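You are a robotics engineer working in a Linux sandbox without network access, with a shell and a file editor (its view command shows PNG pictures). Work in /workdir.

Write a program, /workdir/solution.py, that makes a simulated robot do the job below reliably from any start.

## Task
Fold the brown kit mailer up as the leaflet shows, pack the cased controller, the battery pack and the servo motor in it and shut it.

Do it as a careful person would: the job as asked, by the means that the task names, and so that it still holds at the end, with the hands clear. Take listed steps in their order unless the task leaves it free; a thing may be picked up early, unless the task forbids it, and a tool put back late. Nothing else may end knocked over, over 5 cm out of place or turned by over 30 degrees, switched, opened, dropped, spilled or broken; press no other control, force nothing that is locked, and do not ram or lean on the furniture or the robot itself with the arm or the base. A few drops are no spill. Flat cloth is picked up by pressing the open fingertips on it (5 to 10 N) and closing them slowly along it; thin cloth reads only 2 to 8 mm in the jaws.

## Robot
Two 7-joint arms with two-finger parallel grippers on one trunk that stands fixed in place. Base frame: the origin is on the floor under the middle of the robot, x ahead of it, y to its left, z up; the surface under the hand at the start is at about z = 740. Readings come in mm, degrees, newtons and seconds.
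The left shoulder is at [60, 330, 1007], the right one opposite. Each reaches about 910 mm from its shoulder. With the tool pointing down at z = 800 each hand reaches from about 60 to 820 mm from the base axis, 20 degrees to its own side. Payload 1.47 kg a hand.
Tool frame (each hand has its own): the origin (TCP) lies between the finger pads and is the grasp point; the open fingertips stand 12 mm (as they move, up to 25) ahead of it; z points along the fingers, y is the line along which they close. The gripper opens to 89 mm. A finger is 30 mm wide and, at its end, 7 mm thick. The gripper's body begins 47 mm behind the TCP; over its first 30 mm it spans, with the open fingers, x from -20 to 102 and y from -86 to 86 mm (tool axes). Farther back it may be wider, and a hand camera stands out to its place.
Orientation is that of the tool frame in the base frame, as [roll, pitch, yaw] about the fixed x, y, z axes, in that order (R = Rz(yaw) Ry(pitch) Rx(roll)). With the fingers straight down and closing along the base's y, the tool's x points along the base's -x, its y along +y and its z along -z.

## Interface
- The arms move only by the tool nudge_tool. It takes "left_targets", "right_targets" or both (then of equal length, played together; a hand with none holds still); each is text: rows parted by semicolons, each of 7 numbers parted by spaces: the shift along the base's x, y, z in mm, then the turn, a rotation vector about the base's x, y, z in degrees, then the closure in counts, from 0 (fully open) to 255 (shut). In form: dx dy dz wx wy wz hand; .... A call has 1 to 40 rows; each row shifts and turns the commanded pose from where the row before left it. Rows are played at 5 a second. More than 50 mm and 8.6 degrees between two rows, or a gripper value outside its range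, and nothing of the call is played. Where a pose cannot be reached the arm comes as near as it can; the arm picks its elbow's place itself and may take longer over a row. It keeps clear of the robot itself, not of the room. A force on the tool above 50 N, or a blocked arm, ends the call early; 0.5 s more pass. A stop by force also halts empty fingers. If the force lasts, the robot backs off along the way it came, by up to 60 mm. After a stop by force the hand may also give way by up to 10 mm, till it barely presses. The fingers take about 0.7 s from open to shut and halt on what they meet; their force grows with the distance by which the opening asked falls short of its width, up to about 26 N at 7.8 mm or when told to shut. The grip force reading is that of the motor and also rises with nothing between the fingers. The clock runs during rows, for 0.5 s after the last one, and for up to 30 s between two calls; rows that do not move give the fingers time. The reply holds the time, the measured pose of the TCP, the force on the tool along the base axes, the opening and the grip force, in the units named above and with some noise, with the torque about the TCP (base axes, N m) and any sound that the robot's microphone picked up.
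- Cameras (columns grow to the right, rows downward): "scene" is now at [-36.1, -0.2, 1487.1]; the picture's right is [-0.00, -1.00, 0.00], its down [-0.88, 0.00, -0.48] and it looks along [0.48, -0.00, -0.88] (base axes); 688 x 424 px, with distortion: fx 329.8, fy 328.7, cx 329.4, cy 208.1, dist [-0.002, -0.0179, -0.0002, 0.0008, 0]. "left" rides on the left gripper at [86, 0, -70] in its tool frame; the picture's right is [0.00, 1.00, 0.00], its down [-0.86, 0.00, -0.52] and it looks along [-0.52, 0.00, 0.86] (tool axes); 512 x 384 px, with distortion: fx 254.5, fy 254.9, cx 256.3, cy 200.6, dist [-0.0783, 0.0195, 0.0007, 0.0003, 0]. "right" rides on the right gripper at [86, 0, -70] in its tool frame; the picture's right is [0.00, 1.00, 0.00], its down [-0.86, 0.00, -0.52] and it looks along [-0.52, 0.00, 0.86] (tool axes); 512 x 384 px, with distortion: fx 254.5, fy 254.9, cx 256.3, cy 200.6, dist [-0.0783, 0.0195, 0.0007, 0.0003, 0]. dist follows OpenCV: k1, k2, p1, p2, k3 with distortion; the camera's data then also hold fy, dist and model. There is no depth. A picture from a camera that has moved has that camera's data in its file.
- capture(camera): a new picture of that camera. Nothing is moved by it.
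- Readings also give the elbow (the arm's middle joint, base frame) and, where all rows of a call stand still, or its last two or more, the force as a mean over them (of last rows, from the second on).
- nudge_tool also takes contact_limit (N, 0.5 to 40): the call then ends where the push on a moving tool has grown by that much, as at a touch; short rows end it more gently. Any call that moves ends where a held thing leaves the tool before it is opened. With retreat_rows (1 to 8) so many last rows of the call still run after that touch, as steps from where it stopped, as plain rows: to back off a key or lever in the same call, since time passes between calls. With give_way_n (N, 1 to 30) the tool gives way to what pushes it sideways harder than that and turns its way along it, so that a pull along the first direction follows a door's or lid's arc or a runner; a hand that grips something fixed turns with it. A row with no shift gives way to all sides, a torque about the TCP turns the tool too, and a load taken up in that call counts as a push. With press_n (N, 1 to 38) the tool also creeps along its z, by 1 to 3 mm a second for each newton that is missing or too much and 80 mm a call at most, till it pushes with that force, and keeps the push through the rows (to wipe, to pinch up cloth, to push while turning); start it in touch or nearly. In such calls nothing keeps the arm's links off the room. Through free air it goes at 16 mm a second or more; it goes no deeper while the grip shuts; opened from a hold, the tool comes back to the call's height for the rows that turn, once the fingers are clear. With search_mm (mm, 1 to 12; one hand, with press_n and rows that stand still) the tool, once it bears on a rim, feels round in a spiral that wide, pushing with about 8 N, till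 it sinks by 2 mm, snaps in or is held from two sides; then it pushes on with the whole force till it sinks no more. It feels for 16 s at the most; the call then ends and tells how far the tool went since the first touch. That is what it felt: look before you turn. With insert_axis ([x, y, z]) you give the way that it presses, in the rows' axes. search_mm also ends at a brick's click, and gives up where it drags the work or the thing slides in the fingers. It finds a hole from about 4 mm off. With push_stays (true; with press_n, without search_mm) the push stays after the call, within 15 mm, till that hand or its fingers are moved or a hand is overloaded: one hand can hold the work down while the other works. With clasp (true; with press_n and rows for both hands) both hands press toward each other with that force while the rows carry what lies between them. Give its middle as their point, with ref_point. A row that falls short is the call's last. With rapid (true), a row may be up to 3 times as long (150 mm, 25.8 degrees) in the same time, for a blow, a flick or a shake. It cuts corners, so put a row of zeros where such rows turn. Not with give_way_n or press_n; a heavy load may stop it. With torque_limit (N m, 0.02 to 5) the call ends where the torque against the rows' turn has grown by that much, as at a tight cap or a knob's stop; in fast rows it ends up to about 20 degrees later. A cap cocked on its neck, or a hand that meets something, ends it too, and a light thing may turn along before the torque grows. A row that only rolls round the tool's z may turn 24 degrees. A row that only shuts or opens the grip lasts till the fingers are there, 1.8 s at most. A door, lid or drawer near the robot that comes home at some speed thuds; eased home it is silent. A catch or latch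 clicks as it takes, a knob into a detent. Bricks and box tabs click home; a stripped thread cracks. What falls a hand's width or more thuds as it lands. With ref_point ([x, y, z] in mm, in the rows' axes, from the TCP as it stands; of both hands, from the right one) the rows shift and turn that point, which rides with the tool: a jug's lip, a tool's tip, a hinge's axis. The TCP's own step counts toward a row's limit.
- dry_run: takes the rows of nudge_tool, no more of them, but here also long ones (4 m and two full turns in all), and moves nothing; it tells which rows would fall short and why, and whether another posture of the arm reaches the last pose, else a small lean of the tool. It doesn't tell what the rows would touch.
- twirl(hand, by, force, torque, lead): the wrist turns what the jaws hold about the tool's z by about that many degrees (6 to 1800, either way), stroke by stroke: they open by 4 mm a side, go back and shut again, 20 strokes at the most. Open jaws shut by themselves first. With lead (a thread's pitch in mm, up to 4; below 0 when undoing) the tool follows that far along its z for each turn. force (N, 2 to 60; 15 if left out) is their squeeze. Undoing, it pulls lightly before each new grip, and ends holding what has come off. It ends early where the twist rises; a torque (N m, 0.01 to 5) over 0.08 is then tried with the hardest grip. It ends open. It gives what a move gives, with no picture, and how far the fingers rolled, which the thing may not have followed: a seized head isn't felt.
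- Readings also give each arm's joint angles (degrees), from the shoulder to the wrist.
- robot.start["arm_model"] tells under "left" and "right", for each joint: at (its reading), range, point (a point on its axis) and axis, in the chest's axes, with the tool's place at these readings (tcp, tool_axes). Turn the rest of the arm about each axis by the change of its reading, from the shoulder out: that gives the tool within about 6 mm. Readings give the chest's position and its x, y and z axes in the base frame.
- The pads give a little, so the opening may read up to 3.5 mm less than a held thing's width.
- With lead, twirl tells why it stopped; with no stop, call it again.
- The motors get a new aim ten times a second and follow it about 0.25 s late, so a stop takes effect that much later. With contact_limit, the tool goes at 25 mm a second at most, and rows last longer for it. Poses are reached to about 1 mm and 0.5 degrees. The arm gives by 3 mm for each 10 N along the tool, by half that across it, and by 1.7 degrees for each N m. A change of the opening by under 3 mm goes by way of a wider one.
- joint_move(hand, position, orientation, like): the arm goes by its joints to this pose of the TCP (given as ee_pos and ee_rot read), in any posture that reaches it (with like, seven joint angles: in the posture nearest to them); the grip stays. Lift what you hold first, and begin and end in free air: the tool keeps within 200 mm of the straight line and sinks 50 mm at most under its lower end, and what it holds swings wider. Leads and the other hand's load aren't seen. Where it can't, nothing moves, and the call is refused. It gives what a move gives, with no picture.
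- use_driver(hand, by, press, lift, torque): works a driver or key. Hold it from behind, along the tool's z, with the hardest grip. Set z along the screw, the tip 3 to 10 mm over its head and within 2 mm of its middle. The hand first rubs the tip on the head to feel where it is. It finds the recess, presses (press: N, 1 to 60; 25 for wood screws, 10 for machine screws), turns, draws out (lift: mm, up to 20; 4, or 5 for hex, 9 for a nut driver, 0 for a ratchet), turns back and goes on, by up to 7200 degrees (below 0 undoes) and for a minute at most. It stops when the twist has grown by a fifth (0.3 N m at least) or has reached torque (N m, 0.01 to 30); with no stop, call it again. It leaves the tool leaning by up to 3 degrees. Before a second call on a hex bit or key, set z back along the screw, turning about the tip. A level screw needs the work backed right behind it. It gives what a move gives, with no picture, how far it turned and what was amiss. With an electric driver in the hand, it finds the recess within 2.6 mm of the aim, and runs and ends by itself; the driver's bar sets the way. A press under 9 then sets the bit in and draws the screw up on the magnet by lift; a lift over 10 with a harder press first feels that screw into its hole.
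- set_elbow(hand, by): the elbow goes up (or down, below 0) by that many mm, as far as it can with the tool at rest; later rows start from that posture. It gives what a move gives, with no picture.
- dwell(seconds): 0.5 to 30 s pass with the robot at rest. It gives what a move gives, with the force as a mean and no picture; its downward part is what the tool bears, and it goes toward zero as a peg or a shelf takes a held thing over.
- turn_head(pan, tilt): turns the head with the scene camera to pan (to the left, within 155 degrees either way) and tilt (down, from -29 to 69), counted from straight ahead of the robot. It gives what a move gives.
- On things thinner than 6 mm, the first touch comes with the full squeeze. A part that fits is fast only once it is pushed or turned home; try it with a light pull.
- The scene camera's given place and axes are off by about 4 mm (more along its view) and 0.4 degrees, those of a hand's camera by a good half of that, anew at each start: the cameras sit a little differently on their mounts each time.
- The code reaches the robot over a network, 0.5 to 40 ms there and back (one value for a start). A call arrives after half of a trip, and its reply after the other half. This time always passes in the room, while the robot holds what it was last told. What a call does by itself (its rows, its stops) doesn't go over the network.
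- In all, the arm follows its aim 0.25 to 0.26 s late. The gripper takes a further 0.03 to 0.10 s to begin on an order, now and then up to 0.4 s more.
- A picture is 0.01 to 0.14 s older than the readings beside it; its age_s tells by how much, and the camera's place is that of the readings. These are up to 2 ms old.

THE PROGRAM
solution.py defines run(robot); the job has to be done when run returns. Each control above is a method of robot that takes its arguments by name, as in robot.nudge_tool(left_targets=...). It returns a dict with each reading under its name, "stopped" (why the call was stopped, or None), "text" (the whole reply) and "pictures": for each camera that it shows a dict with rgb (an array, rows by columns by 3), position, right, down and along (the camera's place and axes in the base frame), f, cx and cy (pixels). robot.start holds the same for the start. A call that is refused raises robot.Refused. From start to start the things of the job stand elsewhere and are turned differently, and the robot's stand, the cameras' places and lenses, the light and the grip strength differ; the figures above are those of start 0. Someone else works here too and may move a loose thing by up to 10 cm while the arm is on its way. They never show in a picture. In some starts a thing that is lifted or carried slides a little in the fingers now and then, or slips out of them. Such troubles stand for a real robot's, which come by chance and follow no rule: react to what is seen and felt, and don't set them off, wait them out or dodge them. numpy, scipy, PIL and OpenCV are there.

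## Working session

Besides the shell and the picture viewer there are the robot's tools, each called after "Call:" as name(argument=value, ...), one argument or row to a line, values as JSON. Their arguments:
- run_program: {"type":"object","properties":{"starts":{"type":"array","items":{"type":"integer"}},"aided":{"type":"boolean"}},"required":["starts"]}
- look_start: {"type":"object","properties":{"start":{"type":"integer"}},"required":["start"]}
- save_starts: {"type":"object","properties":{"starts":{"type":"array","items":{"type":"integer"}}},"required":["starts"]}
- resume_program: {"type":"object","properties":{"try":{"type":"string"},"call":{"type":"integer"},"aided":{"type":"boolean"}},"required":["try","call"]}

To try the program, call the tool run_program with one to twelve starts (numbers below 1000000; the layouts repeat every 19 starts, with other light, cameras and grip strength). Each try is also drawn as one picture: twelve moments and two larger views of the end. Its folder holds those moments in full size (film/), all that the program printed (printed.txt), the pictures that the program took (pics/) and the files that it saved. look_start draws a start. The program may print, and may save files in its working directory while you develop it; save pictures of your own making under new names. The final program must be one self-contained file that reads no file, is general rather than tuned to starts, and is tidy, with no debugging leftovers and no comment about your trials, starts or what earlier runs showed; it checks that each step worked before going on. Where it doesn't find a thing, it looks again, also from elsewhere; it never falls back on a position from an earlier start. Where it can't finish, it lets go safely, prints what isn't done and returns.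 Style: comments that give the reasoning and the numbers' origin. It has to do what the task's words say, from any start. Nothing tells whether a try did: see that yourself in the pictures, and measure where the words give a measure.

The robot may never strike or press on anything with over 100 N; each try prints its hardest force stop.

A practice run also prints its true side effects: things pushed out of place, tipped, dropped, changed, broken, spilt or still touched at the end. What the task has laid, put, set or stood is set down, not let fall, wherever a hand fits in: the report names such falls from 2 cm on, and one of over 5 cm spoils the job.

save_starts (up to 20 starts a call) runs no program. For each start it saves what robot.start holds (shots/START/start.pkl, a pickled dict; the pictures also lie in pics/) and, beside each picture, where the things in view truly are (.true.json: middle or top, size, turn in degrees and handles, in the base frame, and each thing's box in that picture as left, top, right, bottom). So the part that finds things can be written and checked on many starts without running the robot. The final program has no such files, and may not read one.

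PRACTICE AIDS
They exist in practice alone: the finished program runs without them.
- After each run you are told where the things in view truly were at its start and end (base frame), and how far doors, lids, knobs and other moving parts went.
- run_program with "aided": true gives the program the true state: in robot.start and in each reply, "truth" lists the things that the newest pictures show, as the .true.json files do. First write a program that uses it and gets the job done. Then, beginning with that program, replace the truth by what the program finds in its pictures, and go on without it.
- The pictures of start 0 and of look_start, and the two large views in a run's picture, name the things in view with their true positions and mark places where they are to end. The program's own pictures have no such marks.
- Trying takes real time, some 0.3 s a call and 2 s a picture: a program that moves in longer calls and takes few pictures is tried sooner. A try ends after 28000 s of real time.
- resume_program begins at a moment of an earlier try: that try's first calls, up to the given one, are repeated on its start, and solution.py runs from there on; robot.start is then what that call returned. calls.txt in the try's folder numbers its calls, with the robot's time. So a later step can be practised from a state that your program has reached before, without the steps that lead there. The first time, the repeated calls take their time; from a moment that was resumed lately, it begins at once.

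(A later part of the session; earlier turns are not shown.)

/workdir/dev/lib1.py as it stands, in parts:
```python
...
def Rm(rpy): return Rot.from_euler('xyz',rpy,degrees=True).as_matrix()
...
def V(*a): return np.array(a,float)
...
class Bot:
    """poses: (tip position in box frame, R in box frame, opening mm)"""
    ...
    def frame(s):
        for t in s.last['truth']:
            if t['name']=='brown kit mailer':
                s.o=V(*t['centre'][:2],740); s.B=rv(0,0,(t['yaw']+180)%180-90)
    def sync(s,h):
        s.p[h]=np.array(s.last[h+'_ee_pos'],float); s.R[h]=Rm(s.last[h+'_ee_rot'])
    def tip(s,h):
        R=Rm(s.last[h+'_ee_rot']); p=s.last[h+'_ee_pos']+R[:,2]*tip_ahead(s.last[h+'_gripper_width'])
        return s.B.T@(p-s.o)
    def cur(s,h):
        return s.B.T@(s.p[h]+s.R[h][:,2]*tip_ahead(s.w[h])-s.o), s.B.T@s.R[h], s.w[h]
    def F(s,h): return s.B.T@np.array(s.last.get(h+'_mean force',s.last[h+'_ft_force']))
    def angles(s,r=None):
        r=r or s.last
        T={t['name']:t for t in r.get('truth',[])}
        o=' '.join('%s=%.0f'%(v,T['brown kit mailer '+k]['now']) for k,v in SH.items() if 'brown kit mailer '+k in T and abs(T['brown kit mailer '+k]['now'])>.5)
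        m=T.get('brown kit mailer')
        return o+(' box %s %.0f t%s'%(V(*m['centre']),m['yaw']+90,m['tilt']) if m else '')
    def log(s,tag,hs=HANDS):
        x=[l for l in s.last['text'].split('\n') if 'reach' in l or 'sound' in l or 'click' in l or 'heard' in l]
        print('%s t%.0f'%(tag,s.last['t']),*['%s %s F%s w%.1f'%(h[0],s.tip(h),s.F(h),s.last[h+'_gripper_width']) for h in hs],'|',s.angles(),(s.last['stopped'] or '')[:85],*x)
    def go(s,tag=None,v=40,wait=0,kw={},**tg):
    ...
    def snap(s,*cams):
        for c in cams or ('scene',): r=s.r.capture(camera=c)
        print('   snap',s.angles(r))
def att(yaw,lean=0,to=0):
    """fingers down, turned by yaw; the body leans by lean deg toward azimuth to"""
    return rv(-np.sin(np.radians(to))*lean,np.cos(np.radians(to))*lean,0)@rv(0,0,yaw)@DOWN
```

```bash
cd /workdir
cat > dev/e2.py <<'E'
def run(robot):
    b=Bot(robot)
    RL=att(270,25,90)
    b.go('above',left=(V(35,75,12),RL,20),right=(V(-80,-60,40),att(-270),89),wait=2)
    b.go('press',left=(None,None,20),wait=8,kw=dict(press_n=25,push_stays=True,insert_axis=[0,0,-1]))
    b.snap('right')
    RR=att(-270,4,180); w=89
    off=RR@V(0,1,0); off=off*np.sign(off[0])*44.5
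    def P(x,z): return (V(x,-30,z)+off,RR,w)
    def A(a,r): return P(-56.5-r*np.cos(np.radians(a)),.3+r*np.sin(np.radians(a)))
    b.go(right=[P(-124,30),P(-124,3)],wait=2)
    b.go('down',right=P(-124,0.5),v=1,wait=2)
    for x in (-122,-121,-120,-119,-118):
        b.go('x%.1f'%x,right=P(x,0.5),wait=2)
        if b.F('right')[0]<-4: break
    r0=-x-56.5
    rr=lambda a: np.interp(a,[0,30,80],[r0,r0-1,50])
    for a in (3,6,10,20,30,45): b.go('a%d'%a,right=A(a,rr(a)),wait=3,v=3)
    a0=45
    for a in (60,90,110,130,150):
        b.go('A%d'%a,right=[A(t,rr(t)) for t in np.arange(a0,a+1,5)],wait=3,v=8)
        a0=max(a-70,35)
        b.go(' back',right=[A(t,50) for t in np.arange(a-5,a0-1,-5)]+[(A(a0,50)[0]-V(15,0,0),None,None)],wait=3,v=10)
    for t in (5,30): b.last=robot.dwell(seconds=t); b.log('dwell')
    b.snap('scene','right')
E
cat dev/lib1.py dev/e2.py > solution.py
```

```text
(no output)
```

Call:
resume_program(
  try="003_start1",
  call=6,
  aided=true,
)

```text
start 1: the program ran to its end; ended at 110 s after 30 calls; force stops 0; side effects: kit box is still touched; picture: runs/006_start1/film.png
truly, at the start (base frame, mm): brown kit mailer middle [374.0, -22.0, 741.0], turned -85.0 degrees; cased controller middle [415.0, -422.0, 749.0], turned -131.0 degrees; brown kit mailer inside top [378.0, -22.0, 743.0], turned -85.0 degrees; battery pack middle [544.0, 235.0, 748.0], turned -180.0 degrees; servo motor middle [409.0, 290.0, 750.0], turned 101.0 degrees; brown kit mailer right wall top middle [388.0, -193.0, 741.0], turned to 0.0 degrees (shut 90.0, open 0.0); brown kit mailer right outer wall middle [385.0, -158.0, 741.0], turned to -0.0 degrees (shut 90.0, open 0.0); brown kit mailer right back ear middle [471.0,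 -139.0, 741.0], turned to 0.0 degrees (shut 90.0, open 0.0); brown kit mailer right inner wall middle [391.0, -228.0, 741.0], turned to 0.0 degrees (shut 90.0, open 0.0); brown kit mailer left inner wall middle [356.0, 184.0, 741.0], turned to 0.0 degrees (shut 90.0, open 0.0); brown kit mailer left wall top middle [359.0, 149.0, 741.0], turned to 0.0 degrees (shut 90.0, open 0.0); brown kit mailer left back ear middle [450.0, 110.0, 741.0], turned to 0.0 degrees (shut 90.0, open 0.0); brown kit mailer left outer wall middle [362.0, 113.0, 741.0], turned to -0.0 degrees (shut 90.0, open 0.0); brown kit mailer right front ear middle [297.0, -154.0, 741.0], turned to -0.0 degrees (shut 90.0, open 0.0); brown kit mailer left lid wing middle [540.0, 108.0, 741.0], turned to 0.0 degrees (shut 90.0, open 0.0); brown kit mailer right lid wing middle [559.0, -123.0, 741.0], turned to 0.0 degrees (shut 90.0, open 0.0)
truly, at the end (base frame, mm): brown kit mailer middle [376.0, -23.0, 741.0], turned -85.0 degrees; cased controller middle [415.0, -422.0, 749.0], turned -131.0 degrees; brown kit mailer inside top [380.0, -23.0, 743.0], turned -85.0 degrees; battery pack middle [544.0, 235.0, 748.0], turned -180.0 degrees; servo motor middle [409.0, 290.0, 750.0], turned 101.0 degrees; brown kit mailer left outer wall middle [365.0, 112.0, 742.0], turned to 0.1 degrees (shut 90.0, open 0.0); brown kit mailer left back ear middle [453.0, 109.0, 742.0], turned to 0.1 degrees (shut 90.0, open 0.0); brown kit mailer front wall middle [288.0, -31.0, 742.0], turned to 0.8 degrees (shut 90.0, open 0.0); brown kit mailer left wall top middle [361.0, 148.0, 742.0], turned to -0.0 degrees (shut 90.0, open 0.0); brown kit mailer back wall middle [465.0, -15.0, 741.0], turned to 0.0 degrees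 (shut 90.0, open 0.0); brown kit mailer right front ear middle [299.0, -155.0, 742.0], turned to -0.0 degrees (shut 90.0, open 0.0); brown kit mailer left inner wall middle [358.0, 183.0, 742.0], turned to -0.0 degrees (shut 90.0, open 0.0); brown kit mailer right outer wall middle [388.0, -159.0, 742.0], turned to -0.0 degrees (shut 90.0, open 0.0); brown kit mailer left front ear middle [278.0, 94.0, 742.0], turned to 0.0 degrees (shut 90.0, open 0.0); brown kit mailer left lid wing middle [542.0, 108.0, 741.0], turned to 0.0 degrees (shut 90.0, open 0.0); brown kit mailer right wall top middle [391.0, -194.0, 742.0], turned to -0.0 degrees (shut 90.0, open 0.0)
truly, parts that move: brown kit mailer right wall top turns from 90 (shut) to 0 (open) degrees: 0 at the start, 0 to 0 on the way, -0 at the end; brown kit mailer right outer wall turns from 90 (shut) to 0 (open) degrees: -0 at the start, -0 to -0 on the way, -0 at the end; brown kit mailer right back ear turns from 90 (shut) to 0 (open) degrees: 0 at the start, 0 to 0 on the way, -0 at the end; brown kit mailer right inner wall turns from 90 (shut) to 0 (open) degrees: 0 at the start, 0 to 0 on the way, 0 at the end; brown kit mailer left inner wall turns from 90 (shut) to 0 (open) degrees: 0 at the start, 0 to 0 on the way, -0 at the end; brown kit mailer left wall top turns from 90 (shut) to 0 (open) degrees: 0 at the start, 0 to 0 on the way, -0 at the end; brown kit mailer left back ear turns from 90 (shut) to 0 (open) degrees: 0 at the start, 0 to 0.1 on the way, 0.1 at the end; brown kit mailer left outer wall turns from 90 (shut) to 0 (open) degrees: -0 at the start, -0 to 0.1 on the way, 0.1 at the end
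.7  8.9] F[-5.7  3.4 24.3] w21.2 r [-77.  -29.    2.9] F[-3.  -2.   3.8] w88.6 |  box [374. -22. 741.] 5 t0 
a3 t25 l [36.1 74.7  8.9] F[-5.2  3.6 24.7] w21.2 r [-76.3 -29.5   5. ] F[-2.4 -0.8 -0.4] w88.6 | F=2 box [374. -22. 741.] 5 t0 
a6 t27 l [36.3 74.6  8.9] F[-5.1  3.3 24.4] w21.2 r [-75.7 -29.5   7.8] F[-2.2 -0.5 -0.9] w88.6 | F=4 box [375. -23. 741.] 5 t0 
a10 t28 l [36.4 74.6  8.9] F[-5.   3.2 24.2] w21.2 r [-74.2 -28.8  13.2] F[ 0.1 -0.2  0. ] w88.6 | F=1 box [375. -23. 741.] 5 t0 
a20 t30 l [36.4 74.5  8.9] F[-4.7  3.3 24.1] w21.2 r [-70.8 -28.9  23.3] F[ 0.1  0.1 -0. ] w88.6 | F=1 box [375. -23. 741.] 5 t0 
a30 t32 l [36.4 74.5  8.9] F[-5.   3.2 24.3] w20.6 r [-66.1 -28.7  32.5] F[ 0.  -0.   0.3] w88.6 | F=1 box [375. -23. 741.] 5 t0 
a45 t34 l [36.5 74.5  8.9] F[-4.6  3.1 24. ] w20.6 r [-53.4 -28.8  42.9] F[-0.2 -0.4 -0.2] w88.6 | F=1 box [375. -23. 741.] 5 t0 
A60 t36 l [36.5 74.5  8.9] F[-4.8  2.9 23.7] w20.6 r [-40.1 -28.9  49.7] F[-0.  -0.5 -0.1] w88.6 | F=1 box [375. -23. 741.] 5 t0 
 back t39 l [36.6 74.4  8.9] F[-4.6  3.  24. ] w20.6 r [-67.8 -29.2  31.9] F[-0.   0.   0.2] w88.6 | F=1 box [375. -23. 741.] 5 t0 
A90 t42 l [36.6 74.4  8.9] F[-4.4  2.9 24. ] w20.6 r [-13.1 -28.6  53. ] F[0.1 0.1 0.1] w88.6 | F=1 box [375. -23. 741.] 5 t0 
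 back t46 l [36.7 74.3  8.9] F[-4.1  2.9 23.9] w20.6 r [-68.9 -29.1  31.7] F[ 0.1 -0.  -0.1] w88.6 | F=1 box [375. -23. 741.] 5 t0 
A110 t51 l [36.8 74.2  8.9] F[-5.   2.1 26.4] w20.6 r [  4.3 -28.2  49.7] F[ 0.2  0.2 -0. ] w88.6 | F=1 box [375. -23. 741.] 5 t0 
 back t55 l [37.  74.   8.8] F[-4.7  2.2 26.3] w20.6 r [-66.1 -29.3  34.6] F[-0.2 -0.1 -0.3] w88.6 | F=1 box [375. -23. 741.] 5 t0 
A130 t60 l [37.1 74.   8.8] F[-4.5  1.9 26.3] w20.6 r [ 19.3 -28.4  41.3] F[ 0.1 -0.2 -0.2] w88.6 | F=1 box [376. -23. 741.] 5 t0 
 back t64 l [37.2 73.9  8.8] F[-4.5  2.1 25.7] w20.6 r [-52.6 -29.8  46.4] F[-0.2  0.3  0.2] w88.6 | F=1 box [376. -23. 741.] 5 t0 
A150 t69 l [37.3 73.9  8.8] F[-4.3  1.9 26. ] w20.6 r [ 30.1 -29.5  27.9] F[-0.   0.2 -0.2] w88.6 | F=1 box [376. -23. 741.] 5 t0 
 back t74 l [37.3 73.9  8.8] F[-3.7  1.8 26. ] w20.6 r [-36.6 -29.9  51.9] F[-0.3  0.1  0.3] w88.6 | F=1 box [376. -23. 741.] 5 t0 
dwell t79 l [37.4 73.9  8.8] F[-3.9  1.6 26. ] w20.6 r [-36.6 -30.   51.9] F[-0.  -0.  -0.1] w88.6 | F=1 box [376. -23. 741.] 5 t0 
dwell t110 l [37.8 73.6  8.9] F[-3.7  1.5 25.6] w20.6 r [-36.6 -30.   51.9] F[ 0.  -0.   0.1] w88.6 | F=1 box [376. -23. 741.] 5 t0 
   snap F=1 box [376. -23. 741.] 5 t0
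```

```bash
cd /workdir/runs/006_start1; head -c -1900 printed.txt | cut -c1-330
```

```text
above t13 l [35.1 74.8 10.6] F[ 0.2 -0.1  0.1] w20.0 r [-81.1 -58.3  39.2] F[0.3 0.  0. ] w88.6 |  box [374. -22. 741.] 5 t0 
press t15 l [35.6 74.9  8.9] F[-5.5  4.1 22.6] w21.2 r [-81.7 -58.3  39.1] F[-0.1  0.1  0. ] w88.6 |  box [374. -22. 741.] 5 t0 
   snap  box [374. -22. 741.] 5 t0
down t18 l [35.7 74.8  8.9] F[-6.   4.  24.8] w21.2 r [-82.3 -27.6   3.2] F[-1.3 -0.5  3.3] w88.6 |  box [374. -22. 741.] 5 t0 
x-122.0 t19 l [35.7 74.8  8.9] F[-6.   3.5 24.9] w21.2 r [-78.6 -28.2   3.4] F[-0.9  0.4  3.1] w88.6 |  box [374. -22. 741.] 5 t0 
x-121.0 t20 l [35.8 74.8  8.9] F[-5.7  3.8 24.6] w21.2 r [-77.8 -29.4   3.2] F[-1.3 -0.7  3.6] w88.6 |  box [374. -22. 741.] 5 t0 
x-120.0 t22 l [35.8 74.8  8.9] F[-5.5  3.8 24.6] w21.2 r [-77.2 -29.3   3.3] F[-0.3  0.1  1.3] w88.6 |  box [374. -22. 741.] 5 t0 
x-119.0 t23 l [35.9 74.8  8.9] F[-5.6  4.  24.5] w21.2 r [-77.2 -29.1   2.9] F[-2.  -2.5  6.1] w88.6 |  box [374. -22. 741.] 5 t0 
x-118.0 t24 l [35.9 74.7  8.9] F[-5.7  3.4 24.3] w21.2 r [-77.  -29.    2.9] F[-3.  -2.   3.8] w88.6 |  box [374. -22. 741.] 5 t0 
a3 t25 l [36.1 74.7  8.9] F[-5.2  3.6 24.7] w21.2 r [-76.3 -29.5   5. ] F[-2.4 -0.8 -0.4] w88.6 | F=2 box [374. -22. 741.] 5 t0 
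a6 t27 l [36.3 74.6  8.9] F[-5.1  3.3 24.4] w21.2 r [-75.7 -29.5   7.8] F[-2.2 -0.5 -0.9] w88.6 | F=4 box [375. -23. 741.] 5 t0 
a10 t28 l [36.4 74.6  8.9] F[-5.   3.2 24.2] w21.2 r [-74.2 -28.8  13.2] F[ 0.1 -0.2  0. ] w88.6 | F=1 box [375. -23. 741.] 5 t0 
a20 t30 l [36.4 74.5  8.9] F[-4.7  3.3 24.1] w21.2 r [-70.8 -28.9  23.3] F[ 0.1  0.1 -0. ] w88.6 | F=1 
```

```bash
cd /workdir; cat > dev/e2.py <<'E'
def run(robot):
    b=Bot(robot)
    RL=att(225,25,45)
    b.go('above',left=(V(45,0,12),RL,0),right=(V(-100,-30,40),att(-270),50),wait=2)
    b.go('press',left=(None,None,0),wait=8,kw=dict(press_n=25,push_stays=True,insert_axis=[0,0,-1]))
    b.snap('right','scene')
    RR=att(-270,5,180); w=50
    off=RR@V(0,1,0); off=off*np.sign(off[0])*25
    Y=-5
    def P(x,z): return (V(x,Y,z)+off,RR,w)
    def A(a,r): return P(-56.5-r*np.cos(np.radians(a)),.3+r*np.sin(np.radians(a)))
    b.go(right=[P(-124,30),P(-124,3)],wait=2)
    b.go('down',right=P(-124,0.7),v=1,wait=2)
    for x in (-121,-120,-119,-118,-117):
        b.go('x%.1f'%x,right=P(x,0.7),wait=2)
        if b.F('right')[0]<-6: break
    r0=-x-56.5
    rr=lambda a: np.interp(a,[0,30,80],[r0,r0-1,50])
    for a in (3,6,10,20,30,45): b.go('a%d'%a,right=A(a,rr(a)),wait=3,v=3)
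    if 'F=1 ' in b.angles(): return
    a0=45
    for a in (60,90,110,130,150):
        b.go('A%d'%a,right=[A(t,rr(t)) for t in np.arange(a0,a+1,5)],wait=3,v=8)
        a0=max(a-70,35)
        b.go(' back',right=[A(t,50) for t in np.arange(a-5,a0-1,-5)]+[(A(a0,50)[0]-V(15,0,0),None,None)],wait=3,v=10)
        if a==60:
            Y=-50
            b.go(left=[(V(45,0,30),RL,0),(V(40,70,30),att(270,25,90),0),(V(40,70,12),None,0)],right=(A(a0,50)[0]-V(15,0,0),None,None))
            b.go('press',left=(None,None,0),wait=8,kw=dict(press_n=25,push_stays=True,insert_axis=[0,0,-1]))
    for t in (5,30): b.last=robot.dwell(seconds=t); b.log('dwell')
    b.snap('scene','right')
E
cat >> dev/lib1.py <<'E'
import builtins
_LOG=open('log.txt','w')
def print(*a,**k): builtins.print(*a,**k,file=_LOG,flush=True)
E
cat dev/lib1.py dev/e2.py > solution.py
```

```text
(no output)
```

Call:
resume_program(
  try="003_start1",
  call=6,
  aided=true,
)

```text
start 1: the program ran to its end; ended at 110 s after 29 calls; force stops 0; side effects: kit box is still touched; picture: runs/007_start1/film.png
truly, at the start (base frame, mm): brown kit mailer middle [374.0, -22.0, 741.0], turned -85.0 degrees; cased controller middle [415.0, -422.0, 749.0], turned -131.0 degrees; brown kit mailer inside top [378.0, -22.0, 743.0], turned -85.0 degrees; battery pack middle [544.0, 235.0, 748.0], turned -180.0 degrees; servo motor middle [409.0, 290.0, 750.0], turned 101.0 degrees; brown kit mailer right wall top middle [388.0, -193.0, 741.0], turned to 0.0 degrees (shut 90.0, open 0.0); brown kit mailer right outer wall middle [385.0, -158.0, 741.0], turned to -0.0 degrees (shut 90.0, open 0.0); brown kit mailer right back ear middle [471.0, -139.0, 741.0], turned to 0.0 degrees (shut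 90.0, open 0.0); brown kit mailer right inner wall middle [391.0, -228.0, 741.0], turned to 0.0 degrees (shut 90.0, open 0.0); brown kit mailer left inner wall middle [356.0, 184.0, 741.0], turned to 0.0 degrees (shut 90.0, open 0.0); brown kit mailer left wall top middle [359.0, 149.0, 741.0], turned to 0.0 degrees (shut 90.0, open 0.0); brown kit mailer left back ear middle [450.0, 110.0, 741.0], turned to 0.0 degrees (shut 90.0, open 0.0); brown kit mailer left outer wall middle [362.0, 113.0, 741.0], turned to -0.0 degrees (shut 90.0, open 0.0); brown kit mailer right front ear middle [297.0, -154.0, 741.0], turned to -0.0 degrees (shut 90.0, open 0.0); brown kit mailer left lid wing middle [540.0, 108.0, 741.0], turned to 0.0 degrees (shut 90.0, open 0.0); brown kit mailer right lid wing middle [559.0, -123.0, 741.0], turned to 0.0 degrees (shut 90.0, open 0.0)
truly, at the end (base frame, mm): brown kit mailer middle [377.0, -24.0, 741.0], turned -86.0 degrees; cased controller middle [415.0, -422.0, 749.0], turned -131.0 degrees; brown kit mailer inside top [381.0, -24.0, 743.0], turned -86.0 degrees; battery pack middle [544.0, 235.0, 748.0], turned -180.0 degrees; servo motor middle [409.0, 290.0, 750.0], turned 101.0 degrees; brown kit mailer left back ear middle [454.0, 108.0, 742.0], turned to 0.1 degrees (shut 90.0, open 0.0); brown kit mailer left outer wall middle [366.0, 112.0, 742.0], turned to 0.2 degrees (shut 90.0, open 0.0); brown kit mailer front wall middle [288.0, -31.0, 742.0], turned to 0.1 degrees (shut 90.0, open 0.0); brown kit mailer back wall middle [466.0, -17.0, 741.0], turned to 0.0 degrees (shut 90.0, open 0.0); brown kit mailer left wall top middle [363.0, 147.0, 742.0], turned to -0.0 degrees (shut 90.0, open 0.0); brown kit mailer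 right front ear middle [299.0, -155.0, 742.0], turned to 0.1 degrees (shut 90.0, open 0.0); brown kit mailer right outer wall middle [387.0, -160.0, 742.0], turned to 0.0 degrees (shut 90.0, open 0.0); brown kit mailer left inner wall middle [360.0, 183.0, 742.0], turned to -0.0 degrees (shut 90.0, open 0.0); brown kit mailer left front ear middle [280.0, 94.0, 742.0], turned to 0.0 degrees (shut 90.0, open 0.0); brown kit mailer left lid wing middle [544.0, 106.0, 742.0], turned to 0.0 degrees (shut 90.0, open 0.0); brown kit mailer lid middle [553.0, -10.0, 742.0], turned to -0.0 degrees (shut 90.0, open 0.0)
truly, parts that move: brown kit mailer right wall top turns from 90 (shut) to 0 (open) degrees: 0 at the start, 0 to 0 on the way, 0 at the end; brown kit mailer right outer wall turns from 90 (shut) to 0 (open) degrees: -0 at the start, -0 to 0.1 on the way, 0 at the end; brown kit mailer right back ear turns from 90 (shut) to 0 (open) degrees: 0 at the start, 0 to 0 on the way, 0 at the end; brown kit mailer right inner wall turns from 90 (shut) to 0 (open) degrees: 0 at the start, 0 to 0 on the way, 0 at the end; brown kit mailer left inner wall turns from 90 (shut) to 0 (open) degrees: 0 at the start, 0 to 0 on the way, -0 at the end; brown kit mailer left wall top turns from 90 (shut) to 0 (open) degrees: 0 at the start, 0 to 0 on the way, -0 at the end; brown kit mailer left back ear turns from 90 (shut) to 0 (open) degrees: 0 at the start, 0 to 0.1 on the way, 0.1 at the end; brown kit mailer left outer wall turns from 90 (shut) to 0 (open) degrees: -0 at the start, -0 to 0.2 on the way, 0.2 at the end
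```

```bash
cd /workdir/runs/007_start1; ls; cat log.txt | cut -c1-330
```

```text
calls.txt
film
film.png
log.txt
pics
printed.txt
solution.py
above t14 l [43.9  0.3 10.8] F[ 0.  -0.2  0. ] w0.0 r [-101.9  -29.3   38.7] F[-0.2 -0.1  0.2] w50.0 |  box [374. -22. 741.] 5 t0 
press t16 l [45.4 -0.8  8.6] F[-5.6  6.3 22.1] w0.0 r [-101.7  -29.4   39. ] F[-0.   0.  -0.2] w50.0 |  box [375. -23. 742.] 5 t0 
   snap  box [375. -23. 742.] 5 t0
down t19 l [45.7 -1.2  8.6] F[-5.5  6.4 24.3] w0.0 r [-103.1   -3.7    2.3] F[-4.2 -0.2  1.8] w51.0 |  box [375. -23. 742.] 5 t0 
x-121.0 t20 l [45.7 -1.2  8.6] F[-5.5  6.5 24.6] w0.0 r [-102.9   -3.8    2.1] F[-8.8 -0.6  6. ] w52.2 |  box [375. -23. 742.] 5 t0 
a3 t21 l [45.8 -1.2  8.6] F[-5.8  6.2 24.3] w0.0 r [-103.2   -3.9    2.3] F[-7.9  2.8 -4. ] w51.1 |  box [375. -23. 742.] 5 t0 
a6 t23 l [45.8 -1.3  8.6] F[-5.5  5.7 24.3] w0.0 r [-96.4  -4.3   8.2] F[ 0.1 -0.1  0.1] w49.9 |  box [375. -23. 742.] 5 t0 
a10 t24 l [45.9 -1.4  8.6] F[-5.3  4.9 24.5] w0.0 r [-95.9  -4.4  12.8] F[-0.2  0.   0. ] w49.9 |  box [375. -23. 742.] 5 t0 
a20 t26 l [45.9 -1.3  8.8] F[-5.2  5.3 25.7] w0.0 r [-93.   -4.1  24.2] F[ 0.1  0.2 -0.1] w49.9 |  box [375. -23. 742.] 5 t0 
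a30 t28 l [45.9 -1.3  8.8] F[-5.3  4.9 25.6] w0.0 r [-87.6  -3.   33.5] F[ 0.2  0.1 -0.2] w49.9 |  box [375. -23. 742.] 5 t0 
a45 t30 l [46.  -1.4  8.8] F[-4.9  5.1 25.2] w0.0 r [-74.4  -3.7  44. ] F[0.  0.2 0.2] w49.9 |  box [375. -23. 742.] 5 t0 
A60 t32 l [46.1 -1.4  8.8] F[-5.   4.4 25.6] w0.0 r [-60.4  -3.3  50. ] F[0.  0.  0.2] w49.9 |  box [375. -23. 742.] 5 t0 
 back t35 l [46.2 -1.5  8.8] F[-4.9  4.7 25.3] w0.0 r [-88.8  -3.7  30. ] F[-0.1  0.   0. ] w49.9 |  box [375. -24. 742.] 5 t0 
press t39 l [40.5 70.   8.9] F[-5.1  2.6 25.1] w0.0 r [-89.1 -47.8  29.4] F[-0.   0.1 -0.1] w49.9 |  box [376. -23. 741.] 5 t0 
A90 t43 l [40.6 70.   8.9] F[-4.5  2.1 23.8] w0.0 r [-33.  -49.   51.7] F[0.  0.2 0. ] w49.9 |  box [376. -24. 741.] 5 t0 
 back t47 l [40.6 69.9  8.9] F[-4.2  2.1 24. ] w0.0 r [-88.  -49.8  30.3] F[ 0.   0.1 -0.1] w49.9 |  box [376. -24. 741.] 5 t0 
A110 t51 l [40.8 69.9  8.9] F[-4.4  2.5 24.2] w0.0 r [-15.8 -49.1  50. ] F[0.  0.  0.1] w49.9 |  box [376. -24. 741.] 5 t0 
 back t56 l [40.8 69.8  8.9] F[-4.2  2.4 23.7] w0.0 r [-86.1 -50.9  35.4] F[ 0.  -0.2 -0. ] w49.9 |  box [376. -24. 741.] 5 t0 
A130 t61 l [41.1 69.9  8.9] F[-5.2  2.6 26.3] w0.0 r [ -0.4 -50.2  41. ] F[ 0.1  0.1 -0. ] w49.9 |  box [376. -24. 741.] 5 t0 
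 back t65 l [41.2 69.8  8.9] F[-4.8  2.7 26.2] w0.0 r [-72.3 -51.   45.7] F[-0.1  0.1  0.1] w49.9 |  box [376. -24. 741.] 5 t0 
A150 t70 l [41.4 69.7  8.9] F[-4.7  2.8 25.9] w0.0 r [ 10.5 -50.9  27.5] F[ 0.2 -0.1  0. ] w49.9 |  box [376. -24. 741.] 5 t0 
 back t74 l [41.5 69.6  8.9] F[-4.4  2.5 26.2] w0.0 r [-56.8 -50.6  51.2] F[-0.1 -0.   0.1] w49.9 |  box [376. -24. 741.] 5 t0 
dwell t80 l [41.6 69.6  9. ] F[-4.3  2.2 25.7] w0.0 r [-56.9 -50.7  51.1] F[ 0.  -0.1  0.1] w49.9 |  box [376. -24. 741.] 5 t0 
dwell t110 l [42.1 69.4  9. ] F[-3.8  1.9 25.4] w0.0 r [-56.9 -50.7  51.1] F[ 0.  0. -0.] w49.9 |  box [377. -24. 741.] 4 t0 
   snap  box [377. -24. 741.] 4 t0
```

```bash
cd /workdir; cat > dev/e2.py <<'E'
def run(robot):
    b=Bot(robot)
    RL=att(270)
    b.go('above',left=(V(45,0,5),RL,89),right=(V(-100,-230,140),att(-270),50),wait=2)
    b.go('press',left=(None,None,None),wait=6,kw=dict(press_n=6,insert_axis=[0,0,-1])); b.sync('left')
    b.go('drag',left=(b.cur('left')[0]+V(22,0,0),None,None),v=4,kw=dict(press_n=6,insert_axis=[0,0,-1])); b.sync('left')
    b.go('up',left=(b.cur('left')[0]+V(0,0,30),None,None))
    b.frame()
    RL=att(225,25,45)
    b.go('above',left=[(V(45,0,30),RL,0),(V(45,0,12),RL,0)],right=[(V(-100,-130,140),att(-270),50),(V(-100,-30,40),att(-270),50)],wait=2)
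    b.go('press',left=(None,None,0),wait=8,kw=dict(press_n=15,push_stays=True,insert_axis=[0,0,-1])); b.sync('left')
    b.snap('right','scene')
    RR=att(-270,5,180); w=50
    off=RR@V(0,1,0); off=off*np.sign(off[0])*25
    Y=-5
    def P(x,z): return (V(x,Y,z)+off,RR,w)
    def A(a,r): return P(-56.5-r*np.cos(np.radians(a)),.3+r*np.sin(np.radians(a)))
    b.go(right=[P(-124,30),P(-124,3)],wait=2)
    b.go('down',right=P(-124,0.7),v=1,wait=2)
    for x in (-121,-120,-119,-118,-117):
        b.go('x%.1f'%x,right=P(x,0.7),wait=2)
        if b.F('right')[0]<-6: break
    r0=-x-56.5
    rr=lambda a: np.interp(a,[0,30,80],[r0,r0-1,50])
    for a in (3,6,10,20,30,45): b.go('a%d'%a,right=A(a,rr(a)),wait=3,v=3)
    if 'F=4' not in b.angles() and 'F=3' not in b.angles(): return
    a0=45
    for a in (60,90,110,130,150):
        b.go('A%d'%a,right=[A(t,rr(t)) for t in np.arange(a0,a+1,5)],wait=3,v=8)
        a0=max(a-70,30)
        b.go(' back',right=[A(t,50) for t in np.arange(a-5,a0-1,-5)]+[(A(a0,50)[0]-V(15,0,0),None,None)],wait=3,v=10)
        if a==60:
            Y=-50
            b.go(left=[(V(45,0,30),RL,0),(V(40,70,30),att(270,25,90),0),(V(40,70,12),None,0)],right=(A(a0,50)[0]-V(15,0,0),None,None))
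            b.go('press',left=(None,None,0),wait=8,kw=dict(press_n=15,push_stays=True,insert_axis=[0,0,-1]))
    for t in (5,30): b.last=robot.dwell(seconds=t); b.log('dwell')
    b.snap('scene','right')
E
cat dev/lib1.py dev/e2.py > solution.py
```

```text
(no output)
```

Call:
resume_program(
  try="003_start1",
  call=6,
  aided=true,
)

```text
start 1: the program ran to its end; ended at 40 s after 19 calls; force stops 0; side effects: kit box is still touched; kit box back is still touched; picture: runs/008_start1/film.png
truly, at the start (base frame, mm): brown kit mailer middle [374.0, -22.0, 741.0], turned -85.0 degrees; cased controller middle [415.0, -422.0, 749.0], turned -131.0 degrees; brown kit mailer inside top [378.0, -22.0, 743.0], turned -85.0 degrees; battery pack middle [544.0, 235.0, 748.0], turned -180.0 degrees; servo motor middle [409.0, 290.0, 750.0], turned 101.0 degrees; brown kit mailer right wall top middle [388.0, -193.0, 741.0], turned to 0.0 degrees (shut 90.0, open 0.0); brown kit mailer right outer wall middle [385.0, -158.0, 741.0], turned to -0.0 degrees (shut 90.0, open 0.0); brown kit mailer right back ear middle [471.0, -139.0, 741.0], turned to 0.0 degrees (shut 90.0, open 0.0); brown kit mailer right inner wall middle [391.0, -228.0, 741.0], turned to 0.0 degrees (shut 90.0, open 0.0); brown kit mailer left inner wall middle [356.0, 184.0, 741.0], turned to 0.0 degrees (shut 90.0, open 0.0); brown kit mailer left wall top middle [359.0, 149.0, 741.0], turned to 0.0 degrees (shut 90.0, open 0.0); brown kit mailer left back ear middle [450.0, 110.0, 741.0], turned to 0.0 degrees (shut 90.0, open 0.0); brown kit mailer left outer wall middle [362.0, 113.0, 741.0], turned to -0.0 degrees (shut 90.0, open 0.0); brown kit mailer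 right front ear middle [297.0, -154.0, 741.0], turned to -0.0 degrees (shut 90.0, open 0.0); brown kit mailer left lid wing middle [540.0, 108.0, 741.0], turned to 0.0 degrees (shut 90.0, open 0.0); brown kit mailer right lid wing middle [559.0, -123.0, 741.0], turned to 0.0 degrees (shut 90.0, open 0.0)
truly, at the end (base frame, mm): brown kit mailer middle [389.0, -22.0, 742.0], turned -85.0 degrees; cased controller middle [415.0, -422.0, 749.0], turned -131.0 degrees; brown kit mailer inside top [393.0, -22.0, 743.0], turned -85.0 degrees; battery pack middle [544.0, 235.0, 748.0], turned -180.0 degrees; servo motor middle [409.0, 290.0, 750.0], turned 101.0 degrees; brown kit mailer back wall middle [478.0, -15.0, 741.0], turned to 0.0 degrees (shut 90.0, open 0.0); brown kit mailer front wall middle [301.0, -29.0, 742.0], turned to 0.0 degrees (shut 90.0, open 0.0); brown kit mailer left back ear middle [466.0, 110.0, 742.0], turned to 0.1 degrees (shut 90.0, open 0.0); brown kit mailer lid middle [565.0, -8.0, 742.0], turned to -0.0 degrees (shut 90.0, open 0.0); brown kit mailer right front ear middle [312.0, -154.0, 742.0], turned to -0.0 degrees (shut 90.0, open 0.0); brown kit mailer right back ear middle [487.0, -139.0, 742.0], turned to 0.0 degrees (shut 90.0, open 0.0); brown kit mailer left outer wall middle [378.0, 113.0, 742.0], turned to 0.0 degrees (shut 90.0, open 0.0); brown kit mailer left front ear middle [291.0, 95.0, 742.0], turned to -0.0 degrees (shut 90.0, open 0.0); brown kit mailer right outer wall middle [400.0, -158.0, 742.0], turned to 0.0 degrees (shut 90.0, open 0.0); brown kit mailer left lid wing middle [555.0, 108.0, 742.0], turned to 0.0 degrees (shut 90.0, open 0.0); brown kit mailer left wall top middle [375.0, 149.0, 742.0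], turned to -0.0 degrees (shut 90.0, open 0.0)
truly, parts that move: brown kit mailer right wall top turns from 90 (shut) to 0 (open) degrees: 0 at the start, 0 to 0 on the way, -0 at the end; brown kit mailer right outer wall turns from 90 (shut) to 0 (open) degrees: -0 at the start, -0 to -0 on the way, 0 at the end; brown kit mailer right back ear turns from 90 (shut) to 0 (open) degrees: 0 at the start, 0 to 0 on the way, 0 at the end; brown kit mailer right inner wall turns from 90 (shut) to 0 (open) degrees: 0 at the start, 0 to 0 on the way, 0 at the end; brown kit mailer left inner wall turns from 90 (shut) to 0 (open) degrees: 0 at the start, 0 to 0 on the way, 0 at the end; brown kit mailer left wall top turns from 90 (shut) to 0 (open) degrees: 0 at the start, 0 to 0 on the way, -0 at the end; brown kit mailer left back ear turns from 90 (shut) to 0 (open) degrees: 0 at the start, 0 to 0.1 on the way, 0.1 at the end; brown kit mailer left outer wall turns from 90 (shut) to 0 (open) degrees: -0 at the start, -0 to -0 on the way, 0 at the end
```

```bash
cd /workdir/runs/008_start1; cat log.txt | cut -c1-330
```

```text
above t14 l [44.2  0.3  4.2] F[ 0.1 -0.1 -0.1] w88.8 r [-102.3 -229.2  137.8] F[-0.2 -0.5  0.3] w49.4 |  box [374. -22. 741.] 5 t0 
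press t16 l [44.9  0.   3.1] F[-1.3  1.6  5.5] w89.1 r [-102.3 -229.1  137.9] F[-0.1 -0.   0. ] w49.4 |  box [374. -22. 741.] 5 t0 
drag t17 l [66.  -0.6  2.8] F[-1.5 -0.7  2.6] w89.1 r [-102.3 -229.1  137.9] F[-0.2  0.1  0.4] w49.4 |  box [388. -22. 741.] 5 t0 
up t18 l [66.6  0.9 28.7] F[ 0.1 -0.3 -0.3] w89.0 r [-102.2 -229.1  137.8] F[-0.  -0.3  0.3] w49.4 |  box [388. -22. 742.] 5 t0 
above t21 l [45.4  0.4  9.2] F[-0.1 -0.3  0.9] w0.0 r [-103.2  -29.5   37.7] F[ 0.2  0.5 -0.2] w49.4 |  box [388. -22. 741.] 5 t0 
press t24 l [45.6  0.2  8.7] F[-4.2  2.8 14. ] w0.0 r [-103.4  -29.6   37.8] F[ 0.  -0.1  0.2] w49.4 |  box [389. -22. 742.] 5 t0 
   snap  box [389. -22. 742.] 5 t0
down t26 l [45.7  0.2  8.7] F[-4.2  2.6 15. ] w0.0 r [-102.    -4.4    2.5] F[-2.5 -4.5  9.5] w50.9 |  box [389. -22. 742.] 5 t0 
x-121.0 t27 l [45.8  0.2  8.7] F[-3.7  2.7 15.1] w0.0 r [-99.8  -3.9   2.3] F[-5.1 -3.6  9.8] w51.2 |  box [389. -22. 742.] 5 t0 
x-120.0 t28 l [45.8  0.2  8.7] F[-3.8  2.6 15.1] w0.0 r [-99.8  -3.9   2.3] F[-5.2 -3.6 10. ] w51.2 |  box [389. -22. 742.] 5 t0 
x-119.0 t30 l [45.8  0.1  8.7] F[-3.9  2.4 14.4] w0.0 r [-99.6  -3.8   2.2] F[-6.9 -3.8 13.9] w51.8 |  box [389. -22. 742.] 5 t0 
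a3 t31 l [45.9  0.1  8.7] F[-3.8  2.7 14.8] w0.0 r [-95.9  -4.3   3.1] F[ 0.1 -0.3  1.1] w49.8 |  box [389. -22. 742.] 5 t0 
a6 t32 l [45.9  0.1  8.7] F[-3.9  2.4 15. ] w0.0 r [-95.2  -4.7   5.5] F[-0.1  0.2  0.2] w49.8 |  box [389. -22. 742.] 5 t0 
a10 t34 l [45.9  0.1  8.7] F[-4.1  2.3 15.1] w0.0 r [-94.5  -4.8  10.1] F[ 0.1  0.1 -0.2] w49.8 |  box [389. -22. 742.] 5 t0 
a20 t36 l [46.  -0.   8.7] F[-3.7  2.3 14.8] w0.0 r [-90.7  -4.4  21.4] F[ 0.  -0.3  0.2] w49.8 |  box [389. -22. 742.] 5 t0 
a30 t38 l [46.  -0.2  8.7] F[-4.1  2.  14.7] w0.0 r [-85.6  -4.2  30.7] F[-0.1 -0.3 -0. ] w49.8 |  box [389. -22. 742.] 5 t0 
a45 t40 l [46.1 -0.2  8.7] F[-4.1  2.  14.7] w0.0 r [-74.9  -5.3  41.8] F[ 0.1  0.1 -0. ] w49.8 |  box [389. -22. 742.] 5 t0 
```

```bash
cd /workdir; cat >> dev/lib1.py <<'E'
def resync(b,h):
    R=Rm(b.last[h+'_ee_rot']); F=R.T@np.array(b.last.get(h+'_mean force',b.last[h+'_ft_force']))
    b.p[h]=np.array(b.last[h+'_ee_pos'])-R@(F*V(.15,.15,.3))
def edge_lift(b,h,e,d,L,R,w,top=30,H=7):
    """e: point on the free edge; d: unit direction toward the hinge; L: panel length"""
    y=R[:,1]; off=y*np.sign(y@d)*w/2
    b.go(**{h:[(e-3*d+V(0,0,20)+off,R,w),(e-3*d+V(0,0,3)+off,R,w)]},wait=2); resync(b,h)
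    p=e-3*d+off; p[2]=b.cur(h)[0][2]
    dn=dict(press_n=2,insert_axis=[0,0,-1])
    b.go('land',**{h:(p,R,w)},wait=5,kw=dn)
    b.go('slide',**{h:(p+4.5*d,R,w)},v=1,wait=2,kw=dn)
    for k in range(5):
        if b.F(h)@d<-5: break
        b.go('slide',**{h:(b.cur(h)[0]+1.0*d,R,w)},v=1,wait=2,kw=dn)
    resync(b,h); p=b.cur(h)[0]
    b.go('lift',**{h:[(p+L*(1-np.cos(a))*d+V(0,0,L*np.sin(a)),R,w) for a in np.radians(np.linspace(0,top,11)[1:])]},v=4,wait=2,kw=dict(press_n=H,insert_axis=list(b.B@d)))
    resync(b,h)
    return off
E
cat > dev/e2.py <<'E'
def run(robot):
    b=Bot(robot)
    RR=att(-270,5,180); w=50
    b.go(right=(V(-100,-5,30),RR,w),wait=2)
    p=V(-100,-5,30)
    for d in [(0,0,-.5)]*4+[(0,0,.5)]*4+[(.5,0,0)]*4+[(0,0,-5),(0,0,5),(0,0,-5),(0,0,5),(0,0,0),(0,0,0)]:
        p=p+d; b.go(right=(p,RR,w)); print(d,b.tip('right')-p)
    Y=-5
    off=edge_lift(b,'right',V(-121,Y,0),V(1,0,0),64.5,RR,w)
    def P(x,z): return (V(x,Y,z)+off,RR,w)
    def A(a,r): return P(-56.5-r*np.cos(np.radians(a)),.3+r*np.sin(np.radians(a)))
    r0=62
    rr=lambda a: np.interp(a,[0,30,80],[r0,r0-1,50])
    for a in (35,45): b.go('a%d'%a,right=A(a,rr(a)),wait=3,v=3)
    if 'F=4' not in b.angles() and 'F=3' not in b.angles(): return
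    a0=45
    for a in (60,90,110,130,150):
        b.go('A%d'%a,right=[A(t,rr(t)) for t in np.arange(a0,a+1,5)],wait=3,v=8)
        a0=max(a-70,30)
        b.go(' back',right=[A(t,50) for t in np.arange(a-5,a0-1,-5)]+[(A(a0,50)[0]-V(15,0,0),None,None)],wait=3,v=10)
        if a==60:
            Y=-50
            b.go(left=[(V(45,0,30),None,0),(V(40,70,30),att(270,25,90),0),(V(40,70,12),None,0)],right=(A(a0,50)[0]-V(15,0,0),None,None))
            b.go('press',left=(None,None,0),wait=8,kw=dict(press_n=15,push_stays=True,insert_axis=[0,0,-1]))
    for t in (5,30): b.last=robot.dwell(seconds=t); b.log('dwell')
    b.snap('scene','right')
E
cat dev/lib1.py dev/e2.py > solution.py; sed -n 10,16p runs/008_start1/calls.txt
```

```text
10 18.1 s nudge_tool
11 21.2 s nudge_tool
12 23.5 s nudge_tool
13 23.5 s capture
14 23.5 s capture
15 24.8 s nudge_tool
16 26.3 s nudge_tool
```

Call:
resume_program(
  try="008_start1",
  call=12,
  aided=true,
)

```text
start 1: the program ran to its end; ended at 53 s after 29 calls; force stops 0; side effects: kit box is still touched; kit box front is still touched; picture: runs/009_start1/film.png
truly, at the start (base frame, mm): brown kit mailer middle [374.0, -22.0, 741.0], turned -85.0 degrees; cased controller middle [415.0, -422.0, 749.0], turned -131.0 degrees; brown kit mailer inside top [378.0, -22.0, 743.0], turned -85.0 degrees; battery pack middle [544.0, 235.0, 748.0], turned -180.0 degrees; servo motor middle [409.0, 290.0, 750.0], turned 101.0 degrees; brown kit mailer right wall top middle [388.0, -193.0, 741.0], turned to 0.0 degrees (shut 90.0, open 0.0); brown kit mailer right outer wall middle [385.0, -158.0, 741.0], turned to -0.0 degrees (shut 90.0, open 0.0); brown kit mailer right back ear middle [471.0, -139.0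, 741.0], turned to 0.0 degrees (shut 90.0, open 0.0); brown kit mailer right inner wall middle [391.0, -228.0, 741.0], turned to 0.0 degrees (shut 90.0, open 0.0); brown kit mailer left inner wall middle [356.0, 184.0, 741.0], turned to 0.0 degrees (shut 90.0, open 0.0); brown kit mailer left wall top middle [359.0, 149.0, 741.0], turned to 0.0 degrees (shut 90.0, open 0.0); brown kit mailer left back ear middle [450.0, 110.0, 741.0], turned to 0.0 degrees (shut 90.0, open 0.0); brown kit mailer left outer wall middle [362.0, 113.0, 741.0], turned to -0.0 degrees (shut 90.0, open 0.0); brown kit mailer right front ear middle [297.0, -154.0, 741.0], turned to -0.0 degrees (shut 90.0, open 0.0); brown kit mailer left lid wing middle [540.0, 108.0, 741.0], turned to 0.0 degrees (shut 90.0, open 0.0); brown kit mailer right lid wing middle [559.0, -123.0, 741.0], turned to 0.0 degrees (shut 90.0, open 0.0)
truly, at the end (base frame, mm): brown kit mailer middle [401.0, -20.0, 751.0], turned -85.0 degrees; cased controller middle [415.0, -422.0, 749.0], turned -131.0 degrees; brown kit mailer inside top [405.0, -20.0, 751.0], turned -85.0 degrees; battery pack middle [544.0, 235.0, 748.0], turned -180.0 degrees; servo motor middle [409.0, 290.0, 750.0], turned 101.0 degrees; brown kit mailer front wall middle [315.0, -28.0, 771.0], turned to 10.7 degrees (shut 90.0, open 0.0); brown kit mailer back wall middle [489.0, -13.0, 741.0], turned to 9.2 degrees (shut 90.0, open 0.0); brown kit mailer right front ear middle [326.0, -152.0, 770.0], turned to -0.0 degrees (shut 90.0, open 0.0); brown kit mailer left back ear middle [477.0, 111.0, 742.0], turned to 0.1 degrees (shut 90.0, open 0.0); brown kit mailer lid middle [576.0, -6.0, 742.0], turned to 0.1 degrees (shut 90.0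, open 0.0); brown kit mailer left front ear middle [305.0, 97.0, 770.0], turned to -0.0 degrees (shut 90.0, open 0.0); brown kit mailer left outer wall middle [389.0, 115.0, 751.0], turned to 1.4 degrees (shut 90.0, open 0.0); brown kit mailer right back ear middle [498.0, -138.0, 741.0], turned to 0.0 degrees (shut 90.0, open 0.0); brown kit mailer right outer wall middle [412.0, -156.0, 751.0], turned to 1.4 degrees (shut 90.0, open 0.0); brown kit mailer left lid wing middle [566.0, 110.0, 742.0], turned to 0.1 degrees (shut 90.0, open 0.0); brown kit mailer left wall top middle [387.0, 151.0, 752.0], turned to -0.0 degrees (shut 90.0, open 0.0)
truly, parts that move: brown kit mailer right wall top turns from 90 (shut) to 0 (open) degrees: 0 at the start, 0 to 0 on the way, -0 at the end; brown kit mailer right outer wall turns from 90 (shut) to 0 (open) degrees: -0 at the start, -0 to 1.4 on the way, 1.4 at the end; brown kit mailer right back ear turns from 90 (shut) to 0 (open) degrees: 0 at the start, 0 to 0 on the way, 0 at the end; brown kit mailer right inner wall turns from 90 (shut) to 0 (open) degrees: 0 at the start, 0 to 0 on the way, 0 at the end; brown kit mailer left inner wall turns from 90 (shut) to 0 (open) degrees: 0 at the start, 0 to 0 on the way, 0 at the end; brown kit mailer left wall top turns from 90 (shut) to 0 (open) degrees: 0 at the start, 0 to 0 on the way, -0 at the end; brown kit mailer left back ear turns from 90 (shut) to 0 (open) degrees: 0 at the start, 0 to 0.1 on the way, 0.1 at the end; brown kit mailer left outer wall turns from 90 (shut) to 0 (open) degrees: -0 at the start, -0 to 1.4 on the way, 1.4 at the end
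```

```bash
cd /workdir/runs/009_start1; cat log.txt | cut -c1-330
```

```text
(0, 0, -0.5) [ 0.   0.7 -1.7]
(0, 0, -0.5) [ 1.1  0.5 -0.3]
(0, 0, -0.5) [ 0.6  0.6 -0.5]
(0, 0, -0.5) [0.5 0.6 0. ]
(0, 0, 0.5) [ 0.6  0.6 -0.5]
(0, 0, 0.5) [ 0.6  0.6 -1. ]
(0, 0, 0.5) [ 1.  -0.5 -0.8]
(0, 0, 0.5) [ 1.6 -0.1 -1.2]
(0.5, 0, 0) [ 1.  -0.1 -1.3]
(0.5, 0, 0) [ 0.5 -0.2 -1.3]
(0.5, 0, 0) [ 1.3 -0.1 -0.1]
(0.5, 0, 0) [ 0.8 -0.1 -0.1]
(0, 0, -5) [ 0.4 -0.3 -0.6]
(0, 0, 5) [ 0.6 -0.2 -0.3]
(0, 0, -5) [ 1.3 -0.1  0.3]
(0, 0, 5) [ 0.3  0.  -0.7]
(0, 0, 0) [ 0.7  0.3 -0.5]
(0, 0, 0) [ 0.7  0.2 -0.6]
land t40 l [45.   0.   8.8] F[-3.5  2.  14.4] w0.0 r [-99.1  -5.4   2.4] F[-0.5 -1.   2.4] w50.5 |  box [389. -22. 742.] 5 t0 
slide t42 l [45.4 -0.   8.7] F[-3.1  1.8 14.5] w0.0 r [-95.8  -5.4   2.5] F[-3.4 -1.9  3.9] w50.8 |  box [389. -22. 741.] 5 t0 
slide t43 l [46.  -0.1  8.7] F[-2.4  1.3 14. ] w0.0 r [-94.9  -5.5   2.5] F[-3.6 -0.8  1.3] w50.8 |  box [390. -22. 742.] 5 t0 
slide t44 l [46.  -0.2  8.7] F[-2.4  1.6 15.6] w0.0 r [-94.9  -5.5   2.5] F[-4.  -1.2  2.5] w50.8 |  box [390. -22. 742.] 5 t0 
slide t45 l [47.  -0.1  8.6] F[-1.3  1.6 15.1] w0.0 r [-93.9  -6.    2.7] F[-4.7 -0.3  1.1] w50.8 |  box [391. -22. 741.] 5 t0 
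slide t46 l [47.3 -0.1  8.6] F[-0.9  1.3 14.9] w0.0 r [-93.4  -5.8   2.5] F[-6.1 -1.8  2.7] w50.8 |  box [391. -22. 742.] 5 t0 
lift t49 l [49.7 -0.3  9. ] F[ 1.8  1.4 14.2] w0.0 r [-87.6  -7.   34.3] F[-7.2 -1.5  0.1] w51.2 | F=6 B=8 lo=1 ro=1 box [394. -22. 750.] 5 t8 
a35 t51 l [51.6  0.1  8.9] F[ 4.4  1.3 13.7] w0.0 r [-85.1  -5.2  35.2] F[-10.8  -1.7   0.5] w51.7 | F=7 B=8 lo=1 ro=1 box [396. -21. 750.] 5 t8 
a45 t53 l [56.1  0.4  8.7] F[ 8.5  2.  14.9] w0.0 r [-78.1  -4.9  42.4] F[-14.   -2.5   1.9] w52.4 | F=11 B=9 lo=1 ro=1 box [401. -20. 751.] 5 t9 
```

```bash
cd /workdir; python3 - <<'E'
s=open('dev/e2.py').read()
i=s.index("    b.go(right=(V(-100"); j=s.index("    Y=-5")
s=s[:i]+"""    b.go(left=[(V(45,0,20),None,0),(V(0,0,20),None,0),(V(0,0,11),None,0)],wait=2)
    b.go('press',left=(None,None,0),wait=8,kw=dict(press_n=15,push_stays=True,insert_axis=[0,0,-1])); resync(b,'left')
    b.snap('right')
"""+s[j:]
s=s.replace("(V(45,0,30),None,0),(V(40,70,30),att(270,25,90),0),(V(40,70,12),None,0)","(V(0,0,30),None,0),(V(18,70,30),att(270,25,70),0),(V(18,70,12),None,0)")
open('dev/e2.py','w').write(s)
E
cat dev/lib1.py dev/e2.py > solution.py
```

```text
(no output)
```

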